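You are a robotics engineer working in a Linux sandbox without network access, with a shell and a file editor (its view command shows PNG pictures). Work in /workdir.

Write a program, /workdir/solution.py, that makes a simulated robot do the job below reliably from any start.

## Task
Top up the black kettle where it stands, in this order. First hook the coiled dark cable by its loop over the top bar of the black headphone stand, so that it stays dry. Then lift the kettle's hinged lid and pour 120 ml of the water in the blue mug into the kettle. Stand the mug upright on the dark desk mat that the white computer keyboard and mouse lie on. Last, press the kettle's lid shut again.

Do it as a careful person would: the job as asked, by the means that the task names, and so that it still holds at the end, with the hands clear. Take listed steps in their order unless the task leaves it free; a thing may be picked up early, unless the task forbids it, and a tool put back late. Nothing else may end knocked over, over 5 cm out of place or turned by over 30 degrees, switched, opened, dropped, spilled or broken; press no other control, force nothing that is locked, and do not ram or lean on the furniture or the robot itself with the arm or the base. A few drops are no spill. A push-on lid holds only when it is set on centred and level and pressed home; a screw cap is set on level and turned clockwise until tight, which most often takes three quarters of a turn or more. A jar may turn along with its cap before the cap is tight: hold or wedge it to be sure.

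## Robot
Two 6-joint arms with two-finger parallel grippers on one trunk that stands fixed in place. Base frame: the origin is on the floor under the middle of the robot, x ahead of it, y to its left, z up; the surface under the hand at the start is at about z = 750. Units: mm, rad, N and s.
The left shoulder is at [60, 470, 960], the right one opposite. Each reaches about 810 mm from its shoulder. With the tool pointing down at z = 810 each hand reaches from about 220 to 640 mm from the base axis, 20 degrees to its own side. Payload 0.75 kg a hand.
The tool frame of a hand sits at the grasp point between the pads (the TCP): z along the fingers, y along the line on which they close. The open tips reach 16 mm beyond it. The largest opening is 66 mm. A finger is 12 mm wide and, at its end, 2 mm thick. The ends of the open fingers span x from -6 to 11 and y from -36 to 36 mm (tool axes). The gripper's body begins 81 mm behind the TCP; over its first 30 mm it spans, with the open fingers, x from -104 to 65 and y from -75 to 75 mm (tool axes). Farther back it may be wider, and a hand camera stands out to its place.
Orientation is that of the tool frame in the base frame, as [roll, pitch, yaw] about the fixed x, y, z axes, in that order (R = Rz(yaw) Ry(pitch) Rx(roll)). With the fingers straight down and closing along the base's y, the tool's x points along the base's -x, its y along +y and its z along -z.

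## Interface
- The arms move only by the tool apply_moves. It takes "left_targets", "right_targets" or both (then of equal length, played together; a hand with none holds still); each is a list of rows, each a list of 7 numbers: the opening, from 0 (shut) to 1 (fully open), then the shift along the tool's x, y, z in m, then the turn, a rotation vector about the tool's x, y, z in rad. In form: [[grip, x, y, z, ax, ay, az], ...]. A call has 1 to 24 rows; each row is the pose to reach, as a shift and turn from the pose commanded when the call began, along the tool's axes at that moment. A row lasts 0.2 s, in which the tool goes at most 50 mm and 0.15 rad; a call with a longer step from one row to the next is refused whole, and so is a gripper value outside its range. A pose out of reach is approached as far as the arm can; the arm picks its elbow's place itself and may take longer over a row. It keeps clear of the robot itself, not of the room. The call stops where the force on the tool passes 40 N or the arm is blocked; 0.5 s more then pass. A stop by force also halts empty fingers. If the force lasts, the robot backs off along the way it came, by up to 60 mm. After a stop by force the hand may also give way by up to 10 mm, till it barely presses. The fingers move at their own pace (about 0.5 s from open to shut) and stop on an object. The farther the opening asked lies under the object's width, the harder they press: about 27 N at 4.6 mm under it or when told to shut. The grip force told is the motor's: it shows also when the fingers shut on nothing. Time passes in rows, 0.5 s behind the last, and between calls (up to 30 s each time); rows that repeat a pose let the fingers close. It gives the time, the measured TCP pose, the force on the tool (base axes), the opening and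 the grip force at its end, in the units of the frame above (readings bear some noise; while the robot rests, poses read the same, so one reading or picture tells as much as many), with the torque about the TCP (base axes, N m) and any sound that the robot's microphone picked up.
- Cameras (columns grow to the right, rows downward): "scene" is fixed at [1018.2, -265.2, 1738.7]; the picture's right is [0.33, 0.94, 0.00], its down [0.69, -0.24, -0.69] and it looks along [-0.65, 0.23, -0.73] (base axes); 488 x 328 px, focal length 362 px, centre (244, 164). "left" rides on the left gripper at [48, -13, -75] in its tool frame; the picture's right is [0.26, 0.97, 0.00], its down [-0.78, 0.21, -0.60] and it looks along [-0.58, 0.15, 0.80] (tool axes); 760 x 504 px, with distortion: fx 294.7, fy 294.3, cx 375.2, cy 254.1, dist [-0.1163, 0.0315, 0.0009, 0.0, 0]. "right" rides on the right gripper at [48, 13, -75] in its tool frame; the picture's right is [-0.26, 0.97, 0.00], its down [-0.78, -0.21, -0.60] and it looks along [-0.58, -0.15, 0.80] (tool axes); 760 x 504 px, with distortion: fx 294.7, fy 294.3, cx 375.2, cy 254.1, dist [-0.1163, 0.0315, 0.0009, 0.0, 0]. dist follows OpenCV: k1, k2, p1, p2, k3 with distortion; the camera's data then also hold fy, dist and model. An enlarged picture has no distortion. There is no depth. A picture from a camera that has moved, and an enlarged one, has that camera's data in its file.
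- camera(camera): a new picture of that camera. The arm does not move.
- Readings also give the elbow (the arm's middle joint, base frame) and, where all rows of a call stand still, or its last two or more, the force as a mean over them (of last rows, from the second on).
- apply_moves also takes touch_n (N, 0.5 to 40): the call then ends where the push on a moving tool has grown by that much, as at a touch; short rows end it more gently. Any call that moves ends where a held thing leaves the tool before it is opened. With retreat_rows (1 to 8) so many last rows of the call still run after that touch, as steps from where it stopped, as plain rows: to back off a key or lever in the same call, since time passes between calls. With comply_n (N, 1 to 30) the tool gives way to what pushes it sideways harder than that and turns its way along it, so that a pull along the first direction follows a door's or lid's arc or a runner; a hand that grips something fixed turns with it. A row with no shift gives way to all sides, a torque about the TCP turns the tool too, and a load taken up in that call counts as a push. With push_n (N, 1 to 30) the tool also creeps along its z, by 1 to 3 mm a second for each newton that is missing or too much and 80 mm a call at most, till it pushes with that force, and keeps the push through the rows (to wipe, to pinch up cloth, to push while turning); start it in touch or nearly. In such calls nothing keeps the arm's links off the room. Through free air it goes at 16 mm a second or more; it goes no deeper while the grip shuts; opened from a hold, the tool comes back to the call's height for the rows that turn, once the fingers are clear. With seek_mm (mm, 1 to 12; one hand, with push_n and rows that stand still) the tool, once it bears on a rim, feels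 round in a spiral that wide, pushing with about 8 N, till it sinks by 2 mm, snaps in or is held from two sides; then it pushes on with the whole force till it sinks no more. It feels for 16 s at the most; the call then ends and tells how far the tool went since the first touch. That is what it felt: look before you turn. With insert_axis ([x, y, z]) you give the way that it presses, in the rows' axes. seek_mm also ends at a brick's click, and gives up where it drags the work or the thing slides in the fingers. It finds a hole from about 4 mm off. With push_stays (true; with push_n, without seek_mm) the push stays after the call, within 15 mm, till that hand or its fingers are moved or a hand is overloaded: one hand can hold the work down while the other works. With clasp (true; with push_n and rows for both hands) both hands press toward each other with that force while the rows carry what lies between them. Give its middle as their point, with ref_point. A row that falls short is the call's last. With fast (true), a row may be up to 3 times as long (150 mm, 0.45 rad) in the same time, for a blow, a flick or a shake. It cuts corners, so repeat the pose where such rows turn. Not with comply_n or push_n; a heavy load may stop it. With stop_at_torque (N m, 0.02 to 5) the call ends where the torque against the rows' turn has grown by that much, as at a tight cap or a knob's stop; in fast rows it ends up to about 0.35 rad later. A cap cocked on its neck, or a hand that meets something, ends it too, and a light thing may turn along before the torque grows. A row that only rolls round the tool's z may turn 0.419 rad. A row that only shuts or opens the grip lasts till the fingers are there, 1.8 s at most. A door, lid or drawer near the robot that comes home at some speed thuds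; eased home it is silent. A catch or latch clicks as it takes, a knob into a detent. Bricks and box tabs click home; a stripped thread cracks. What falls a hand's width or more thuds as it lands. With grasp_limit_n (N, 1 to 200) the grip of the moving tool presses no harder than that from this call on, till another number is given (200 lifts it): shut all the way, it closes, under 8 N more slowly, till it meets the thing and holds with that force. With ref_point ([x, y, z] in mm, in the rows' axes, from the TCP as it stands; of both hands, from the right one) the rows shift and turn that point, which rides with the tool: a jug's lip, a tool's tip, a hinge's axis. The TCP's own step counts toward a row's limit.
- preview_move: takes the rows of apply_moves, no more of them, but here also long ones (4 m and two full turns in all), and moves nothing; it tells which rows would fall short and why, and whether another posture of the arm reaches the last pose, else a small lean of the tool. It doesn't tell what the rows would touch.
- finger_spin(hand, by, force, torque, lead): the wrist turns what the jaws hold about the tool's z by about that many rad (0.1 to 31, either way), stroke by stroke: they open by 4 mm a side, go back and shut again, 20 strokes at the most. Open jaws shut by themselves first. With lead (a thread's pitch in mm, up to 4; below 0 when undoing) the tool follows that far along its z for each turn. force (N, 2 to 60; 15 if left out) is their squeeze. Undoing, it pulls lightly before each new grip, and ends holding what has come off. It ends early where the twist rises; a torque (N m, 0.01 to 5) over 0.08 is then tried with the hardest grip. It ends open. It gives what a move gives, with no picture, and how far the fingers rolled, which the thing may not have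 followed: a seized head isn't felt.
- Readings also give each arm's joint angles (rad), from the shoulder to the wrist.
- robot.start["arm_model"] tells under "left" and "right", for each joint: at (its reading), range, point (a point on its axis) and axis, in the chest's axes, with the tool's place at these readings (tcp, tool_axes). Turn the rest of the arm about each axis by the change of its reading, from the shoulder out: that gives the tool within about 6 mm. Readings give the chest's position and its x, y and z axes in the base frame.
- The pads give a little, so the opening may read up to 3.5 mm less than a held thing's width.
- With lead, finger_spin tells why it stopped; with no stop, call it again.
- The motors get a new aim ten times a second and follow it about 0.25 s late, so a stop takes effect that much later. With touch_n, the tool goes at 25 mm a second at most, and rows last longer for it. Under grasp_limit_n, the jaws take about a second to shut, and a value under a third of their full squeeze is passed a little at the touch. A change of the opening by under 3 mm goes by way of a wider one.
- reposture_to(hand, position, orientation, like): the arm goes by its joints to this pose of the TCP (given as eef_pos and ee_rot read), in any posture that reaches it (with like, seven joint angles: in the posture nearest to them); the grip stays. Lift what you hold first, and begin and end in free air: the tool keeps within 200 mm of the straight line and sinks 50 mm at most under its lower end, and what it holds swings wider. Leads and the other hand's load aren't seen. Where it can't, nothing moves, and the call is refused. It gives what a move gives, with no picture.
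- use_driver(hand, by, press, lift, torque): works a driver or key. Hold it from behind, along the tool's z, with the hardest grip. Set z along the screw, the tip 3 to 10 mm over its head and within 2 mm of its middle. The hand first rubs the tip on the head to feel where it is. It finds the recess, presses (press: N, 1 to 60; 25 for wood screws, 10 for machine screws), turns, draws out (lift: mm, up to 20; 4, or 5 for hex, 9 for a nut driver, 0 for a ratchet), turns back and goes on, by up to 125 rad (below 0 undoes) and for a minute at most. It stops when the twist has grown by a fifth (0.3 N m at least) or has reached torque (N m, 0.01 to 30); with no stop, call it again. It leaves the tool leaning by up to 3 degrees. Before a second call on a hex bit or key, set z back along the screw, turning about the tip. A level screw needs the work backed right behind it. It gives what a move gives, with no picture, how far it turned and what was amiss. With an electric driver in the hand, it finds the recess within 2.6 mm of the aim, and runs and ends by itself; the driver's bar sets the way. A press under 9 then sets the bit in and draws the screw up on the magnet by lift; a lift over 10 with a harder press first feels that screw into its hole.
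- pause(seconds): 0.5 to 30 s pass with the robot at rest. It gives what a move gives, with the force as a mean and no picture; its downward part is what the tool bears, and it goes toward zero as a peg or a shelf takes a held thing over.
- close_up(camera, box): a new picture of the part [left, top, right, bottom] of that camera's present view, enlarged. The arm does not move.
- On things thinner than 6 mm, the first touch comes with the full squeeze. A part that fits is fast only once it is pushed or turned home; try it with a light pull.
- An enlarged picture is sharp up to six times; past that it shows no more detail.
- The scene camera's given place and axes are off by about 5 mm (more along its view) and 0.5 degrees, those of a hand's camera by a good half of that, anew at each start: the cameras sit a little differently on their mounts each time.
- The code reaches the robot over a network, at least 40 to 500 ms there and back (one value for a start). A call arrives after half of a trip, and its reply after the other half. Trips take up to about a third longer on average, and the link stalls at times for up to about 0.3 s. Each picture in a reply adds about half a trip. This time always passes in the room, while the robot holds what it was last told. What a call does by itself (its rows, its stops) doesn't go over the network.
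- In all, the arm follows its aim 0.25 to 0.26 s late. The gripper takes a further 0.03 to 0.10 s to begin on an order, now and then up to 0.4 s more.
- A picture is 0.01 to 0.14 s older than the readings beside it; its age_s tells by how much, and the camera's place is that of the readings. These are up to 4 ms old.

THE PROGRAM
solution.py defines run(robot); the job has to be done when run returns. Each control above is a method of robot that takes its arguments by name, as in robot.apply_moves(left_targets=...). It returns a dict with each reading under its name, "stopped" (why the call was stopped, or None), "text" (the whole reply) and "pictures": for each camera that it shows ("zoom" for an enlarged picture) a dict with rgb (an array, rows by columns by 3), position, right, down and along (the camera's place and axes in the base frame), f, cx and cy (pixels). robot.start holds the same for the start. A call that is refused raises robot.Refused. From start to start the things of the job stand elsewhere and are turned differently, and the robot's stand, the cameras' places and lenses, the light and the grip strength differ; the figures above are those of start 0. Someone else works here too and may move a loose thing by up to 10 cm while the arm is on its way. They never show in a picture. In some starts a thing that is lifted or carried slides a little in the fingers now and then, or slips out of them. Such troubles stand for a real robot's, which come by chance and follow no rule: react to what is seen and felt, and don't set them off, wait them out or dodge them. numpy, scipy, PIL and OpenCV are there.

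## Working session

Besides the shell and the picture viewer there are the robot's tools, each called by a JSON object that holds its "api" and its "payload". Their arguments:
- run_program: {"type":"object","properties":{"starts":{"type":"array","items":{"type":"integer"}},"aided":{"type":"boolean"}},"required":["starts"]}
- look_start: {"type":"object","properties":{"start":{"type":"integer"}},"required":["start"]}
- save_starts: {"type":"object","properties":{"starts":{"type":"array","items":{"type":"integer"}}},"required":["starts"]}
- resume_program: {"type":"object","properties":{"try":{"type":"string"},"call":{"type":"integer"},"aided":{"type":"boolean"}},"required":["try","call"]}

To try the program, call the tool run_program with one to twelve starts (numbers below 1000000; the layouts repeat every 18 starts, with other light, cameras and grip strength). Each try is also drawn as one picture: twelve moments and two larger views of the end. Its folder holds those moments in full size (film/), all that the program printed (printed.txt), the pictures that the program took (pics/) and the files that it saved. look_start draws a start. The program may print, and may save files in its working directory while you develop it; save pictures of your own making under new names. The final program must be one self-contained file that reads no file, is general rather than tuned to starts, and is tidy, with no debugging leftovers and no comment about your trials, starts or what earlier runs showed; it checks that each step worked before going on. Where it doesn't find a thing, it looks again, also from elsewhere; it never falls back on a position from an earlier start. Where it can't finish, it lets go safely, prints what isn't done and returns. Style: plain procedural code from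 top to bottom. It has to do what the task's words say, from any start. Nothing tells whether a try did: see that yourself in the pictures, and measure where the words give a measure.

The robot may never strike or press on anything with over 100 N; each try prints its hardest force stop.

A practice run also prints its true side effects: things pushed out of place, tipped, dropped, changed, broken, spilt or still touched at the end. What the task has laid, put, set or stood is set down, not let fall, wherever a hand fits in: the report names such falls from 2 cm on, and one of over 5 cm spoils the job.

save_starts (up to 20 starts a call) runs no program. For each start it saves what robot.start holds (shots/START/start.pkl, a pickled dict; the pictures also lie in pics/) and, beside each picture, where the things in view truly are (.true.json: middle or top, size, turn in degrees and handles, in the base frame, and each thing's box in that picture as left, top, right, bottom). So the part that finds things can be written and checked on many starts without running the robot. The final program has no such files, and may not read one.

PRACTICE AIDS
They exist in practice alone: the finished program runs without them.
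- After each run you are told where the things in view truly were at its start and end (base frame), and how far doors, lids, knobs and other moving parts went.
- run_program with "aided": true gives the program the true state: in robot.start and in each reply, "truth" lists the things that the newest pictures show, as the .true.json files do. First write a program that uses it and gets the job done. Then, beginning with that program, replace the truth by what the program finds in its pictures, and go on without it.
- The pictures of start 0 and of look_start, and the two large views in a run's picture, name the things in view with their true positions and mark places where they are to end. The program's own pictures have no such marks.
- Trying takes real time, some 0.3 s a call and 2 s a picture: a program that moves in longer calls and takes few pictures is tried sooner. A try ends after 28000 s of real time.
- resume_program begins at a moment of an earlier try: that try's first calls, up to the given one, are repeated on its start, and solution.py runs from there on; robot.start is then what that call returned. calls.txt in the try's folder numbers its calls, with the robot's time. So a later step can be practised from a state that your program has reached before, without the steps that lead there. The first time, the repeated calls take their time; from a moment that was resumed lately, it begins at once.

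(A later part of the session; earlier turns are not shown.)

{"api": "run_program", "payload": {"starts": [312,313,314,315,316,317,330,331,332,333,334,335]}}

```text
start 312: the program ran to its end; ended at 399 s after 170 calls; force stops 0; side effects: none; picture: runs/046_start312/film.png
truly, at the start (base frame, mm): coiled cable middle [291.0, -177.0, 757.0], turned -141.0 degrees; headphone stand top [423.0, -202.0, 1021.0], turned -90.0 degrees; kettle lid middle [372.0, 9.0, 949.0], turned to -0.0 degrees (shut 0.0, open 82.0); mug middle [343.0, 403.0, 797.0], turned 94.0 degrees; kettle middle [344.0, 4.0, 848.0], turned -169.0 degrees; desk mat middle [666.0, 405.0, 751.0], turned -91.0 degrees; kettle switch middle [302.0, 94.0, 772.0], turned to -0.0 degrees (shut 0.0, open 14.0); headphone stand middle [435.0, -201.0, 891.0], turned -90.0 degrees
truly, at the end (base frame, mm): coiled cable middle [420.0, -199.0, 978.0], turned 74.0 degrees; headphone stand top [423.0, -202.0, 1021.0], turned -90.0 degrees; kettle lid middle [371.0, 7.0, 949.0], turned to -0.0 degrees (shut 0.0, open 82.0); mug middle [560.0, 282.0, 800.0], turned 152.0 degrees; kettle middle [343.0, 2.0, 848.0], turned -169.0 degrees; desk mat middle [666.0, 405.0, 751.0], turned -91.0 degrees
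truly, parts that move: kettle lid turns from 0 (shut) to 82 (open) degrees: -0 at the start, -0 to 81.8 on the way, -0 at the end; kettle switch turns from 0 (shut) to 14 (open) degrees: -0 at the start, -0 to -0 on the way, 0 at the end; arrow down key slides from 0 (shut) to 2 (open) mm: -0 at the start, -0 to -0 on the way, -0 at the end; right ctrl key slides from 0 (shut) to 2 (open) mm: -0 at the start, -0 to -0 on the way, -0 at the end; arrow right key slides from 0 (shut) to 2 (open) mm: -0 at the start, -0 to -0 on the way, -0 at the end; menu key slides from 0 (shut) to 2 (open) mm: -0 at the start, -0 to -0 on the way, -0 at the end; number pad zero key slides from 0 (shut) to 2 (open) mm: -0 at the start, -0 to -0 on the way, -0 at the end; right alt key slides from 0 (shut) to 2 (open) mm: -0 at the start, -0 to -0 on the way, -0 at the end
poured 118 ml
done

start 313: the program ran to its end; ended at 376 s after 153 calls; force stops 0; side effects: none; picture: runs/046_start313/film.png
truly, at the start (base frame, mm): coiled cable middle [337.0, -213.0, 757.0], turned -49.0 degrees; headphone stand top [473.0, -252.0, 1021.0], turned -90.0 degrees; kettle lid middle [440.0, 0.0, 949.0], turned to -0.0 degrees (shut 0.0, open 82.0); mug middle [332.0, 223.0, 797.0], turned 0.0 degrees; kettle middle [412.0, 4.0, 848.0], turned 174.0 degrees; desk mat middle [716.0, 355.0, 751.0], turned -91.0 degrees; kettle switch middle [399.0, 102.0, 772.0], turned to -0.0 degrees (shut 0.0, open 14.0); headphone stand middle [485.0, -251.0, 891.0], turned -90.0 degrees
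truly, at the end (base frame, mm): coiled cable middle [470.0, -251.0, 976.0], turned 60.0 degrees; headphone stand top [473.0, -252.0, 1021.0], turned -90.0 degrees; kettle lid middle [439.0, 1.0, 949.0], turned to -0.0 degrees (shut 0.0, open 82.0); mug middle [625.0, 329.0, 800.0], turned 102.0 degrees; kettle middle [411.0, 4.0, 848.0], turned 174.0 degrees; desk mat middle [716.0, 355.0, 751.0], turned -91.0 degrees
truly, parts that move: kettle lid turns from 0 (shut) to 82 (open) degrees: -0 at the start, -0 to 81.9 on the way, -0 at the end; kettle switch turns from 0 (shut) to 14 (open) degrees: -0 at the start, -0 to -0 on the way, 0 at the end; number pad comma key slides from 0 (shut) to 2 (open) mm: -0 at the start, -0 to -0 on the way, -0 at the end; number pad point key slides from 0 (shut) to 2 (open) mm: -0 at the start, -0 to -0 on the way, -0 at the end; number pad ok key slides from 0 (shut) to 2 (open) mm: -0 at the start, -0 to -0 on the way, -0 at the end; mouse button slides from 0 (shut) to 1 (open) mm: -0 at the start, -0 to -0 on the way, -0 at the end; number pad three key slides from 0 (shut) to 2 (open) mm: -0 at the start, -0 to -0 on the way, -0 at the end; number pad zero key slides from 0 (shut) to 2 (open) mm: -0 at the start, -0 to -0 on the way, -0 at the end
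poured 122 ml
done

start 314: the program ran to its end; ended at 390 s after 149 calls; force stops 0; side effects: none; picture: runs/046_start314/film.png
truly, at the start (base frame, mm): coiled cable middle [294.0, -203.0, 757.0], turned 74.0 degrees; headphone stand top [373.0, -392.0, 1020.0], turned 34.0 degrees; kettle lid middle [471.0, -44.0, 949.0], turned to -0.0 degrees (shut 0.0, open 82.0); mug middle [426.0, 149.0, 797.0], turned -131.0 degrees; kettle middle [470.0, -72.0, 848.0], turned -90.0 degrees; desk mat middle [716.0, 305.0, 751.0], turned -91.0 degrees; kettle switch middle [373.0, -96.0, 772.0], turned to -0.0 degrees (shut 0.0, open 14.0); headphone stand middle [368.0, -385.0, 890.0], turned 34.0 degrees
truly, at the end (base frame, mm): coiled cable middle [375.0, -409.0, 982.0], turned -118.0 degrees; headphone stand top [373.0, -392.0, 1020.0], turned 34.0 degrees; kettle lid middle [470.0, -43.0, 949.0], turned to -0.0 degrees (shut 0.0, open 82.0); mug middle [612.0, 293.0, 800.0], turned -162.0 degrees; kettle middle [470.0, -71.0, 848.0], turned -90.0 degrees; desk mat middle [716.0, 305.0, 751.0], turned -91.0 degrees; headphone stand middle [368.0, -385.0, 890.0], turned 34.0 degrees
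truly, parts that move: kettle lid turns from 0 (shut) to 82 (open) degrees: -0 at the start, -0 to 81.9 on the way, -0 at the end; kettle switch turns from 0 (shut) to 14 (open) degrees: -0 at the start, -0 to -0 on the way, 0 at the end; number pad comma key slides from 0 (shut) to 2 (open) mm: -0 at the start, -0 to -0 on the way, -0 at the end; mouse wheel turns from 0 (shut) to 360 (open) degrees: 0 at the start, 0 to 0 on the way, 0 at the end; number pad point key slides from 0 (shut) to 2 (open) mm: -0 at the start, -0 to -0 on the way, -0 at the end; mouse button slides from 0 (shut) to 1 (open) mm: -0 at the start, -0 to -0 on the way, -0 at the end; number pad ok key slides from 0 (shut) to 2 (open) mm: -0 at the start, -0 to -0 on the way, -0 at the end; number pad zero key slides from 0 (shut) to 2 (open) mm: -0 at the start, -0 to -0 on the way, -0 at the end
poured 116 ml
done

start 315: the program ran to its end; ended at 371 s after 153 calls; force stops 0; side effects: none; picture: runs/046_start315/film.png
truly, at the start (base frame, mm): coiled cable middle [246.0, -202.0, 757.0], turned 165.0 degrees; headphone stand top [393.0, -263.0, 1020.0], turned -89.0 degrees; kettle lid middle [371.0, 38.0, 949.0], turned to -0.0 degrees (shut 0.0, open 82.0); mug middle [353.0, 355.0, 797.0], turned 29.0 degrees; kettle middle [376.0, 10.0, 848.0], turned -79.0 degrees; desk mat middle [666.0, 355.0, 751.0], turned -91.0 degrees; kettle switch middle [286.0, -32.0, 772.0], turned to -0.0 degrees (shut 0.0, open 14.0); headphone stand middle [402.0, -263.0, 890.0], turned -89.0 degrees
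truly, at the end (base frame, mm): coiled cable middle [377.0, -266.0, 976.0], turned -123.0 degrees; headphone stand top [393.0, -263.0, 1020.0], turned -89.0 degrees; kettle lid middle [371.0, 37.0, 949.0], turned to -0.0 degrees (shut 0.0, open 82.0); mug middle [575.0, 262.0, 800.0], turned 105.0 degrees; kettle middle [376.0, 10.0, 848.0], turned -79.0 degrees; desk mat middle [666.0, 355.0, 751.0], turned -91.0 degrees; headphone stand middle [402.0, -263.0, 890.0], turned -89.0 degrees
truly, parts that move: kettle lid turns from 0 (shut) to 82 (open) degrees: -0 at the start, -0 to 82 on the way, -0 at the end; kettle switch turns from 0 (shut) to 14 (open) degrees: -0 at the start, -0 to -0 on the way, 0 at the end; menu key slides from 0 (shut) to 2 (open) mm: -0 at the start, -0 to -0 on the way, -0 at the end; right ctrl key slides from 0 (shut) to 2 (open) mm: -0 at the start, -0 to -0 on the way, -0 at the end; right alt key slides from 0 (shut) to 2 (open) mm: -0 at the start, -0 to -0 on the way, -0 at the end; arrow left key slides from 0 (shut) to 2 (open) mm: -0 at the start, -0 to -0 on the way, -0 at the end; arrow down key slides from 0 (shut) to 2 (open) mm: -0 at the start, -0 to -0 on the way, -0 at the end; arrow right key slides from 0 (shut) to 2 (open) mm: -0 at the start, -0 to -0 on the way, -0 at the end
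poured 121 ml
done

start 316: the program ran to its end; ended at 398 s after 161 calls; force stops 0; side effects: none; picture: runs/046_start316/film.png
truly, at the start (base frame, mm): coiled cable middle [248.0, -232.0, 757.0], turned -54.0 degrees; headphone stand top [423.0, -302.0, 1021.0], turned -90.0 degrees; kettle lid middle [349.0, -30.0, 949.0], turned to -0.0 degrees (shut 0.0, open 82.0); mug middle [302.0, 188.0, 797.0], turned 143.0 degrees; kettle middle [323.0, -20.0, 848.0], turned 159.0 degrees; desk mat middle [666.0, 305.0, 751.0], turned -91.0 degrees; kettle switch middle [335.0, 79.0, 772.0], turned to -0.0 degrees (shut 0.0, open 14.0); headphone stand middle [435.0, -301.0, 891.0], turned -90.0 degrees
truly, at the end (base frame, mm): coiled cable middle [426.0, -298.0, 978.0], turned 86.0 degrees; headphone stand top [423.0, -302.0, 1021.0], turned -90.0 degrees; kettle lid middle [348.0, -30.0, 949.0], turned to -0.0 degrees (shut 0.0, open 82.0); mug middle [576.0, 242.0, 800.0], turned -94.0 degrees; kettle middle [323.0, -20.0, 848.0], turned 159.0 degrees; desk mat middle [666.0, 305.0, 751.0], turned -91.0 degrees; headphone stand middle [435.0, -301.0, 891.0], turned -90.0 degrees
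truly, parts that move: kettle lid turns from 0 (shut) to 82 (open) degrees: -0 at the start, -0 to 81.9 on the way, -0 at the end; kettle switch turns from 0 (shut) to 14 (open) degrees: -0 at the start, -0 to -0 on the way, 0 at the end; right alt key slides from 0 (shut) to 2 (open) mm: -0 at the start, -0 to -0 on the way, -0 at the end; menu key slides from 0 (shut) to 2 (open) mm: -0 at the start, -0 to -0 on the way, -0 at the end; space key slides from 0 (shut) to 2 (open) mm: -0 at the start, -0 to -0 on the way, -0 at the end; right ctrl key slides from 0 (shut) to 2 (open) mm: -0 at the start, -0 to -0 on the way, -0 at the end; number pad comma key slides from 0 (shut) to 2 (open) mm: -0 at the start, -0 to -0 on the way, -0 at the end; number pad point key slides from 0 (shut) to 2 (open) mm: -0 at the start, -0 to -0 on the way, -0 at the end
poured 122 ml
done

start 317: the program ran to its end; ended at 442 s after 184 calls; force stops 0; side effects: none; picture: runs/046_start317/film.png
truly, at the start (base frame, mm): coiled cable middle [248.0, -399.0, 757.0], turned 78.0 degrees; headphone stand top [409.0, -454.0, 1020.0], turned 160.0 degrees; kettle lid middle [338.0, -107.0, 949.0], turned to -0.0 degrees (shut 0.0, open 82.0); mug middle [290.0, 103.0, 797.0], turned 55.0 degrees; kettle middle [322.0, -131.0, 848.0], turned -122.0 degrees; desk mat middle [666.0, 255.0, 751.0], turned -91.0 degrees; headphone stand middle [406.0, -462.0, 890.0], turned 160.0 degrees
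truly, at the end (base frame, mm): coiled cable middle [414.0, -448.0, 977.0], turned -56.0 degrees; headphone stand top [409.0, -454.0, 1020.0], turned 160.0 degrees; kettle lid middle [337.0, -108.0, 949.0], turned to -0.0 degrees (shut 0.0, open 82.0); mug middle [574.0, 332.0, 800.0], turned 128.0 degrees; kettle middle [322.0, -131.0, 848.0], turned -123.0 degrees; desk mat middle [666.0, 255.0, 751.0], turned -91.0 degrees; kettle switch middle [228.0, -99.0, 772.0], turned to 0.0 degrees (shut 0.0, open 14.0)
truly, parts that move: kettle lid turns from 0 (shut) to 82 (open) degrees: -0 at the start, -0 to 82 on the way, -0 at the end; kettle switch turns from 0 (shut) to 14 (open) degrees: -0 at the start, -0 to -0 on the way, 0 at the end; space key slides from 0 (shut) to 2 (open) mm: -0 at the start, -0 to -0 on the way, -0 at the end; right alt key slides from 0 (shut) to 2 (open) mm: -0 at the start, -0 to -0 on the way, -0 at the end; fn key slides from 0 (shut) to 2 (open) mm: -0 at the start, -0 to -0 on the way, -0 at the end; number pad zero key slides from 0 (shut) to 2 (open) mm: -0 at the start, -0 to -0 on the way, -0 at the end; number pad point key slides from 0 (shut) to 2 (open) mm: -0 at the start, -0 to -0 on the way, -0 at the end; number pad comma key slides from 0 (shut) to 2 (open) mm: -0 at the start, -0 to -0 on the way, -0 at the end
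poured 129 ml
done

start 330: the program ran to its end; ended at 413 s after 160 calls; force stops 0; side effects: none; picture: runs/046_start330/film.png
truly, at the start (base frame, mm): coiled cable middle [291.0, -177.0, 757.0], turned -141.0 degrees; headphone stand top [423.0, -202.0, 1021.0], turned -90.0 degrees; kettle lid middle [372.0, 9.0, 949.0], turned to -0.0 degrees (shut 0.0, open 82.0); mug middle [343.0, 403.0, 797.0], turned 94.0 degrees; kettle middle [344.0, 4.0, 848.0], turned -169.0 degrees; desk mat middle [666.0, 405.0, 751.0], turned -91.0 degrees; kettle switch middle [302.0, 94.0, 772.0], turned to -0.0 degrees (shut 0.0, open 14.0); headphone stand middle [435.0, -201.0, 891.0], turned -90.0 degrees
truly, at the end (base frame, mm): coiled cable middle [423.0, -210.0, 983.0], turned -97.0 degrees; headphone stand top [423.0, -202.0, 1021.0], turned -90.0 degrees; kettle lid middle [366.0, 6.0, 949.0], turned to -0.0 degrees (shut 0.0, open 82.0); mug middle [562.0, 253.0, 800.0], turned 140.0 degrees; kettle middle [339.0, -1.0, 848.0], turned -164.0 degrees; desk mat middle [666.0, 405.0, 751.0], turned -91.0 degrees
truly, parts that move: kettle lid turns from 0 (shut) to 82 (open) degrees: -0 at the start, -0 to 81.9 on the way, -0 at the end; kettle switch turns from 0 (shut) to 14 (open) degrees: -0 at the start, -0 to -0 on the way, 0 at the end; arrow down key slides from 0 (shut) to 2 (open) mm: -0 at the start, -0 to -0 on the way, -0 at the end; right ctrl key slides from 0 (shut) to 2 (open) mm: -0 at the start, -0 to -0 on the way, -0 at the end; arrow right key slides from 0 (shut) to 2 (open) mm: -0 at the start, -0 to -0 on the way, -0 at the end; menu key slides from 0 (shut) to 2 (open) mm: -0 at the start, -0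 to -0 on the way, -0 at the end; number pad zero key slides from 0 (shut) to 2 (open) mm: -0 at the start, -0 to -0 on the way, -0 at the end; right alt key slides from 0 (shut) to 2 (open) mm: -0 at the start, -0 to -0 on the way, -0 at the end
poured 120 ml
done

start 331: the program ran to its end; ended at 474 s after 160 calls; force stops 0; side effects: none; picture: runs/046_start331/film.png
truly, at the start (base frame, mm): coiled cable middle [337.0, -213.0, 757.0], turned -50.0 degrees; headphone stand top [473.0, -252.0, 1021.0], turned -90.0 degrees; kettle lid middle [440.0, 0.0, 949.0], turned to -0.0 degrees (shut 0.0, open 82.0); mug middle [332.0, 223.0, 797.0], turned 0.0 degrees; kettle middle [412.0, 3.0, 848.0], turned 174.0 degrees; desk mat middle [716.0, 355.0, 751.0], turned -91.0 degrees; kettle switch middle [399.0, 102.0, 772.0], turned to -0.0 degrees (shut 0.0, open 14.0); headphone stand middle [485.0, -251.0, 891.0], turned -90.0 degrees
truly, at the end (base frame, mm): coiled cable middle [472.0, -252.0, 977.0], turned -96.0 degrees; headphone stand top [473.0, -252.0, 1021.0], turned -90.0 degrees; kettle lid middle [440.0, 1.0, 949.0], turned to -0.0 degrees (shut 0.0, open 82.0); mug middle [641.0, 268.0, 800.0], turned -51.0 degrees; kettle middle [412.0, 4.0, 848.0], turned 174.0 degrees; desk mat middle [716.0, 355.0, 751.0], turned -91.0 degrees
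truly, parts that move: kettle lid turns from 0 (shut) to 82 (open) degrees: -0 at the start, -0 to 82 on the way, -0 at the end; kettle switch turns from 0 (shut) to 14 (open) degrees: -0 at the start, -0 to -0 on the way, 0 at the end; number pad comma key slides from 0 (shut) to 2 (open) mm: -0 at the start, -0 to -0 on the way, -0 at the end; number pad point key slides from 0 (shut) to 2 (open) mm: -0 at the start, -0 to -0 on the way, -0 at the end; number pad ok key slides from 0 (shut) to 2 (open) mm: -0 at the start, -0 to -0 on the way, -0 at the end; mouse button slides from 0 (shut) to 1 (open) mm: -0 at the start, -0 to -0 on the way, -0 at the end; number pad three key slides from 0 (shut) to 2 (open) mm: -0 at the start, -0 to -0 on the way, -0 at the end; number pad zero key slides from 0 (shut) to 2 (open) mm: -0 at the start, -0 to -0 on the way, -0 at the end
poured 120 ml
done

start 332: the program ran to its end; ended at 372 s after 146 calls; force stops 0; side effects: none; picture: runs/046_start332/film.png
truly, at the start (base frame, mm): coiled cable middle [294.0, -203.0, 757.0], turned 74.0 degrees; headphone stand top [373.0, -392.0, 1020.0], turned 34.0 degrees; kettle lid middle [471.0, -44.0, 949.0], turned to -0.0 degrees (shut 0.0, open 82.0); mug middle [426.0, 149.0, 797.0], turned -131.0 degrees; kettle middle [470.0, -72.0, 848.0], turned -90.0 degrees; desk mat middle [716.0, 305.0, 751.0], turned -91.0 degrees; kettle switch middle [373.0, -96.0, 772.0], turned to -0.0 degrees (shut 0.0, open 14.0); headphone stand middle [368.0, -385.0, 890.0], turned 34.0 degrees
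truly, at the end (base frame, mm): coiled cable middle [378.0, -404.0, 977.0], turned -138.0 degrees; headphone stand top [373.0, -392.0, 1020.0], turned 34.0 degrees; kettle lid middle [469.0, -43.0, 949.0], turned to -0.0 degrees (shut 0.0, open 82.0); mug middle [615.0, 360.0, 800.0], turned -170.0 degrees; kettle middle [469.0, -71.0, 848.0], turned -89.0 degrees; desk mat middle [716.0, 305.0, 751.0], turned -91.0 degrees; headphone stand middle [368.0, -385.0, 890.0], turned 34.0 degrees
truly, parts that move: kettle lid turns from 0 (shut) to 82 (open) degrees: -0 at the start, -0 to 81.8 on the way, -0 at the end; kettle switch turns from 0 (shut) to 14 (open) degrees: -0 at the start, -0 to -0 on the way, 0 at the end; number pad comma key slides from 0 (shut) to 2 (open) mm: -0 at the start, -0 to -0 on the way, -0 at the end; mouse wheel turns from 0 (shut) to 360 (open) degrees: 0 at the start, 0 to 0 on the way, 0 at the end; number pad point key slides from 0 (shut) to 2 (open) mm: -0 at the start, -0 to -0 on the way, -0 at the end; mouse button slides from 0 (shut) to 1 (open) mm: -0 at the start, -0 to -0 on the way, -0 at the end; number pad ok key slides from 0 (shut) to 2 (open) mm: -0 at the start, -0 to -0 on the way, -0 at the end; number pad three key slides from 0 (shut) to 2 (open) mm: -0 at the start, -0 to -0 on the way, -0 at the end
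poured 122 ml
done

start 333: the program ran to its end; ended at 434 s after 154 calls; force stops 0; side effects: none; picture: runs/046_start333/film.png
truly, at the start (base frame, mm): coiled cable middle [246.0, -202.0, 757.0], turned 165.0 degrees; headphone stand top [393.0, -263.0, 1020.0], turned -89.0 degrees; kettle lid middle [371.0, 38.0, 949.0], turned to -0.0 degrees (shut 0.0, open 82.0); mug middle [353.0, 355.0, 797.0], turned 29.0 degrees; kettle middle [376.0, 10.0, 848.0], turned -79.0 degrees; desk mat middle [666.0, 355.0, 751.0], turned -91.0 degrees; kettle switch middle [286.0, -32.0, 772.0], turned to -0.0 degrees (shut 0.0, open 14.0); headphone stand middle [402.0, -263.0, 890.0], turned -89.0 degrees
truly, at the end (base frame, mm): coiled cable middle [376.0, -266.0, 976.0], turned -103.0 degrees; headphone stand top [393.0, -263.0, 1020.0], turned -89.0 degrees; kettle lid middle [371.0, 38.0, 949.0], turned to -0.0 degrees (shut 0.0, open 82.0); mug middle [565.0, 272.0, 800.0], turned 129.0 degrees; kettle middle [376.0, 10.0, 848.0], turned -79.0 degrees; desk mat middle [666.0, 355.0, 751.0], turned -91.0 degrees; headphone stand middle [402.0, -263.0, 890.0], turned -89.0 degrees
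truly, parts that move: kettle lid turns from 0 (shut) to 82 (open) degrees: -0 at the start, -0 to 82 on the way, -0 at the end; kettle switch turns from 0 (shut) to 14 (open) degrees: -0 at the start, -0 to -0 on the way, 0 at the end; menu key slides from 0 (shut) to 2 (open) mm: -0 at the start, -0 to -0 on the way, -0 at the end; right ctrl key slides from 0 (shut) to 2 (open) mm: -0 at the start, -0 to -0 on the way, -0 at the end; right alt key slides from 0 (shut) to 2 (open) mm: -0 at the start, -0 to -0 on the way, -0 at the end; arrow left key slides from 0 (shut) to 2 (open) mm: -0 at the start, -0 to -0 on the way, -0 at the end; arrow down key slides from 0 (shut) to 2 (open) mm: -0 at the start, -0 to -0 on the way, -0 at the end; space key slides from 0 (shut) to 2 (open) mm: -0 at the start, -0 to -0 on the way, -0 at the end
poured 125 ml
done

start 334: the program ran to its end; ended at 443 s after 171 calls; force stops 0; side effects: spilled 12 ml or g; something was spilt; picture: runs/046_start334/film.png
truly, at the start (base frame, mm): coiled cable middle [248.0, -232.0, 757.0], turned -54.0 degrees; headphone stand top [423.0, -302.0, 1021.0], turned -90.0 degrees; kettle lid middle [349.0, -30.0, 949.0], turned to -0.0 degrees (shut 0.0, open 82.0); mug middle [302.0, 188.0, 797.0], turned 143.0 degrees; kettle middle [323.0, -20.0, 848.0], turned 159.0 degrees; desk mat middle [666.0, 305.0, 751.0], turned -91.0 degrees; headphone stand middle [435.0, -301.0, 891.0], turned -90.0 degrees; kettle switch middle [335.0, 79.0, 772.0], turned to -0.0 degrees (shut 0.0, open 14.0)
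truly, at the end (base frame, mm): coiled cable middle [424.0, -299.0, 978.0], turned 89.0 degrees; headphone stand top [423.0, -302.0, 1021.0], turned -90.0 degrees; kettle lid middle [348.0, -30.0, 949.0], turned to -0.0 degrees (shut 0.0, open 82.0); mug middle [571.0, 277.0, 800.0], turned 106.0 degrees; kettle middle [323.0, -20.0, 848.0], turned 159.0 degrees; desk mat middle [666.0, 305.0, 751.0], turned -91.0 degrees; headphone stand middle [435.0, -301.0, 891.0], turned -90.0 degrees
truly, parts that move: kettle lid turns from 0 (shut) to 82 (open) degrees: -0 at the start, -0 to 81.8 on the way, -0 at the end; kettle switch turns from 0 (shut) to 14 (open) degrees: -0 at the start, -0 to -0 on the way, 0 at the end; right alt key slides from 0 (shut) to 2 (open) mm: -0 at the start, -0 to -0 on the way, -0 at the end; menu key slides from 0 (shut) to 2 (open) mm: -0 at the start, -0 to -0 on the way, -0 at the end; space key slides from 0 (shut) to 2 (open) mm: -0 at the start, -0 to -0 on the way, -0 at the end; right ctrl key slides from 0 (shut) to 2 (open) mm: -0 at the start, -0 to -0 on the way, -0 at the end; number pad comma key slides from 0 (shut) to 2 (open) mm: -0 at the start, -0 to -0 on the way, -0 at the end; number pad point key slides from 0 (shut) to 2 (open) mm: -0 at the start, -0 to -0 on the way, -0 at the end
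poured 118 ml
done

start 335: the program ran to its end; ended at 340 s after 155 calls; force stops 1, the hardest at 40 N; side effects: mug blue tipped; spilled 179 ml or g; something was spilt; picture: runs/046_start335/film.png
truly, at the start (base frame, mm): coiled cable middle [248.0, -399.0, 757.0], turned 78.0 degrees; headphone stand top [409.0, -454.0, 1020.0], turned 160.0 degrees; kettle lid middle [338.0, -107.0, 949.0], turned to -0.0 degrees (shut 0.0, open 82.0); mug middle [290.0, 103.0, 797.0], turned 55.0 degrees; kettle middle [322.0, -131.0, 848.0], turned -122.0 degrees; desk mat middle [666.0, 255.0, 751.0], turned -91.0 degrees; kettle switch middle [228.0, -99.0, 772.0], turned to -0.0 degrees (shut 0.0, open 14.0); headphone stand middle [406.0, -462.0, 890.0], turned 160.0 degrees
truly, at the end (base frame, mm): coiled cable middle [414.0, -445.0, 976.0], turned -54.0 degrees; headphone stand top [409.0, -454.0, 1020.0], turned 160.0 degrees; kettle lid middle [311.0, -149.0, 1006.0], turned to 81.7 degrees (shut 0.0, open 82.0); mug middle [236.0, 165.0, 781.0], turned 80.0 degrees; kettle middle [322.0, -131.0, 848.0], turned -122.0 degrees; desk mat middle [666.0, 255.0, 751.0], turned -91.0 degrees; kettle switch middle [228.0, -100.0, 772.0], turned to 0.0 degrees (shut 0.0, open 14.0)
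truly, parts that move: kettle lid turns from 0 (shut) to 82 (open) degrees: -0 at the start, -0 to 81.7 on the way, 81.7 at the end; kettle switch turns from 0 (shut) to 14 (open) degrees: -0 at the start, -0 to -0 on the way, 0 at the end; space key slides from 0 (shut) to 2 (open) mm: -0 at the start, -0 to -0 on the way, -0 at the end; alt key slides from 0 (shut) to 2 (open) mm: -0 at the start, -0 to -0 on the way, -0 at the end; number pad zero key slides from 0 (shut) to 2 (open) mm: -0 at the start, -0 to -0 on the way, -0 at the end; number pad point key slides from 0 (shut) to 2 (open) mm: -0 at the start, -0 to -0 on the way, -0 at the end; arrow right key slides from 0 (shut) to 2 (open) mm: -0 at the start, -0 to -0 on the way, -0 at the end; number pad comma key slides from 0 (shut) to 2 (open) mm: -0 at the start, -0 to -0 on the way, -0 at the end
the mug can't be found; not done: pour the water, stand the mug on the mat, shut the lid
```

View /workdir/runs/046_start335/film.png

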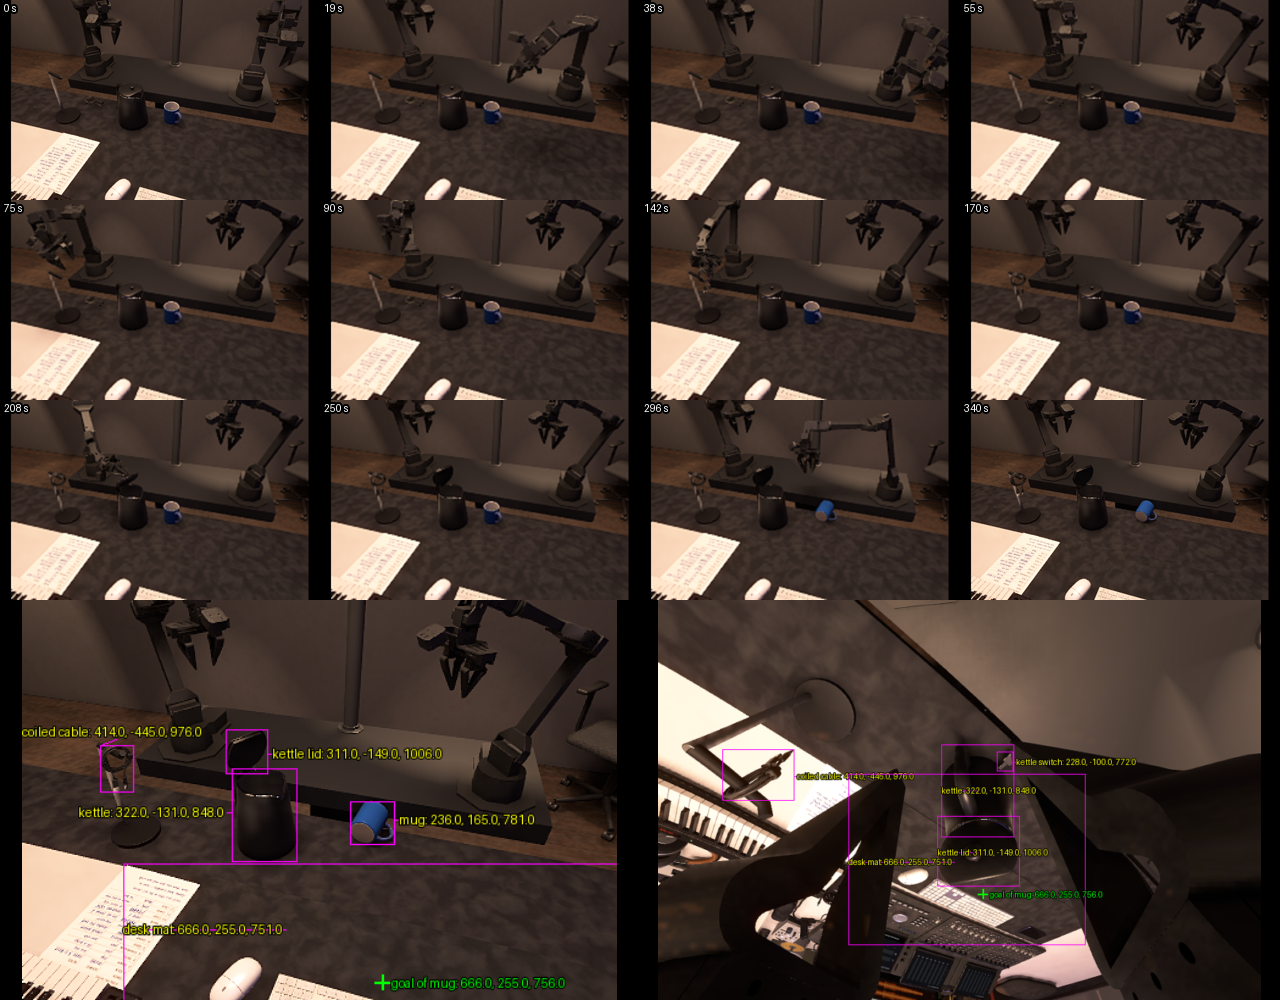

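View /workdir/runs/046_start334/film.png

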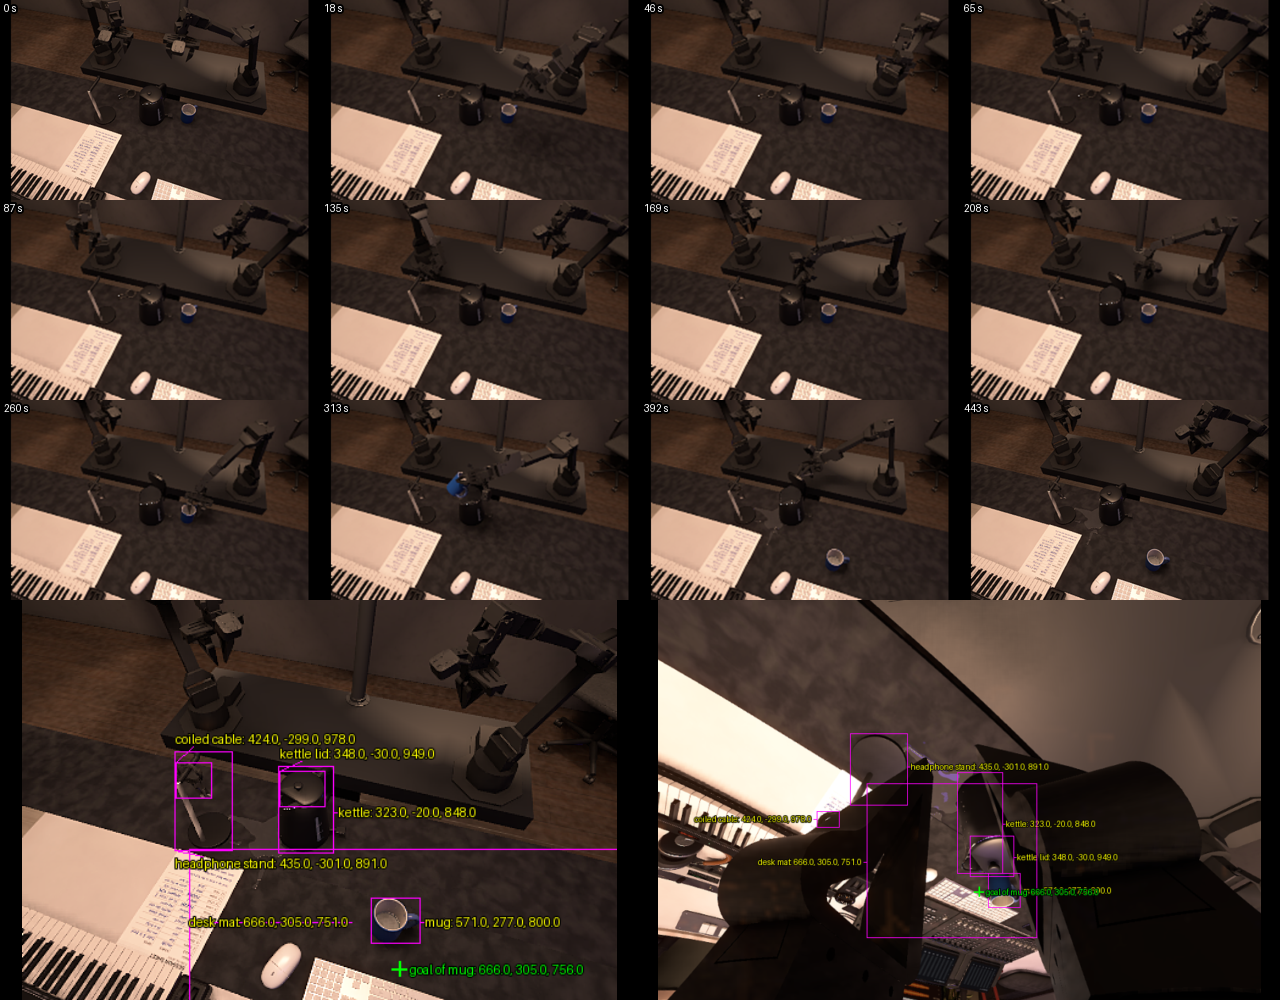

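```bash
cd /workdir; tail -32 runs/046_start335/calls.txt | cut -c1-260; ls runs/046_start335/pics | tail -30; wc -l dev/p*.py; cat dev/go.sh dev/build.sh dev/pr.sh
```

```text
124 307.0 s close_up
125 309.9 s apply_moves
126 310.2 s camera
127 310.6 s close_up
128 316.2 s apply_moves
129 316.4 s close_up
130 316.9 s close_up
131 317.2 s close_up
132 317.6 s close_up
133 318.0 s close_up
134 318.3 s close_up
135 319.4 s camera
136 319.7 s close_up
137 322.6 s apply_moves
138 322.9 s camera
139 323.3 s close_up
140 325.1 s apply_moves
141 325.4 s camera
142 325.7 s close_up
143 327.6 s apply_moves
144 327.9 s camera
145 328.2 s close_up
146 331.2 s apply_moves
147 331.4 s camera
148 331.8 s close_up
149 333.8 s apply_moves
150 334.1 s camera
151 334.6 s close_up
152 336.4 s apply_moves
153 336.7 s camera
154 337.1 s close_up
155 340.1 s apply_moves
165_zoom.json
165_zoom.png
166_left.json
166_left.png
167_zoom.json
167_zoom.png
169_left.json
169_left.png
170_zoom.json
170_zoom.png
172_left.json
172_left.png
173_zoom.json
173_zoom.png
175_left.json
175_left.png
176_zoom.json
176_zoom.png
178_left.json
178_left.png
179_zoom.json
179_zoom.png
182_left.json
182_left.png
183_zoom.json
183_zoom.png
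185_left.json
185_left.png
186_zoom.json
186_zoom.png
   255 dev/p1_arm.py
   282 dev/p2_calib.py
   450 dev/p3_things.py
   213 dev/p4_plan.py
   150 dev/p5_look.py
   156 dev/p6_cable.py
   122 dev/p7_lid.py
   397 dev/p8_mug.py
    35 dev/p9_run.py
    18 dev/probe10.py
    19 dev/probe6.py
    41 dev/probe7.py
    38 dev/probe8.py
    41 dev/probe9.py
  2217 total
#!/bin/bash
# go.sh "steps" [resume pickle] [extra file]
cd /workdir/dev
( cat e6.py; echo "STEPS = '$1'.split()"; if [ -n "$2" ]; then echo "RESUME = '$(ls /workdir/runs/$2)'"; else echo "RESUME = None"; fi; [ -n "$3" ] && cat $3 ) > e_now.py
./build.sh e_now.py
#!/bin/bash
# build.sh [experiment.py] : solution.py = parts (+ recorder + experiment)
cd /workdir/dev
cat p[0-9]_*.py > sol.py
if [ -n "$1" ]; then cat sol.py rec.py "$1" > ../solution.py; else cp sol.py ../solution.py; fi
python3 -m py_compile ../solution.py && wc -l ../solution.py
#!/bin/bash
d=/workdir/runs/$1; [ -d $d ] || d=$(ls -d /workdir/runs/$1* | head -1); f=$d/trace.txt; [ -f $f ] || f=$d/printed.txt
sed -E "s/np\.float64\(([^)]*)\)/\1/g; s/array\(//g; s/\]\)/]/g; s/np\.True_/T/g; s/np\.False_/F/g; s/ +/ /g; s/\.0([],}])/\1/g; s/'//g; s/ \(0\.[0-9]s\)//; s/\(the readings are from.*measured one//; s/the force on the tool passed its limit/force/; s/([0-9]{2,}\.[0-9])[0-9]*/\1/g; s/centre: //; s/yaw: //; s/tilt: /t/; s/None, off, //; s/, / /g; s/\[ /[/g" $f | cut -c1-200
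```

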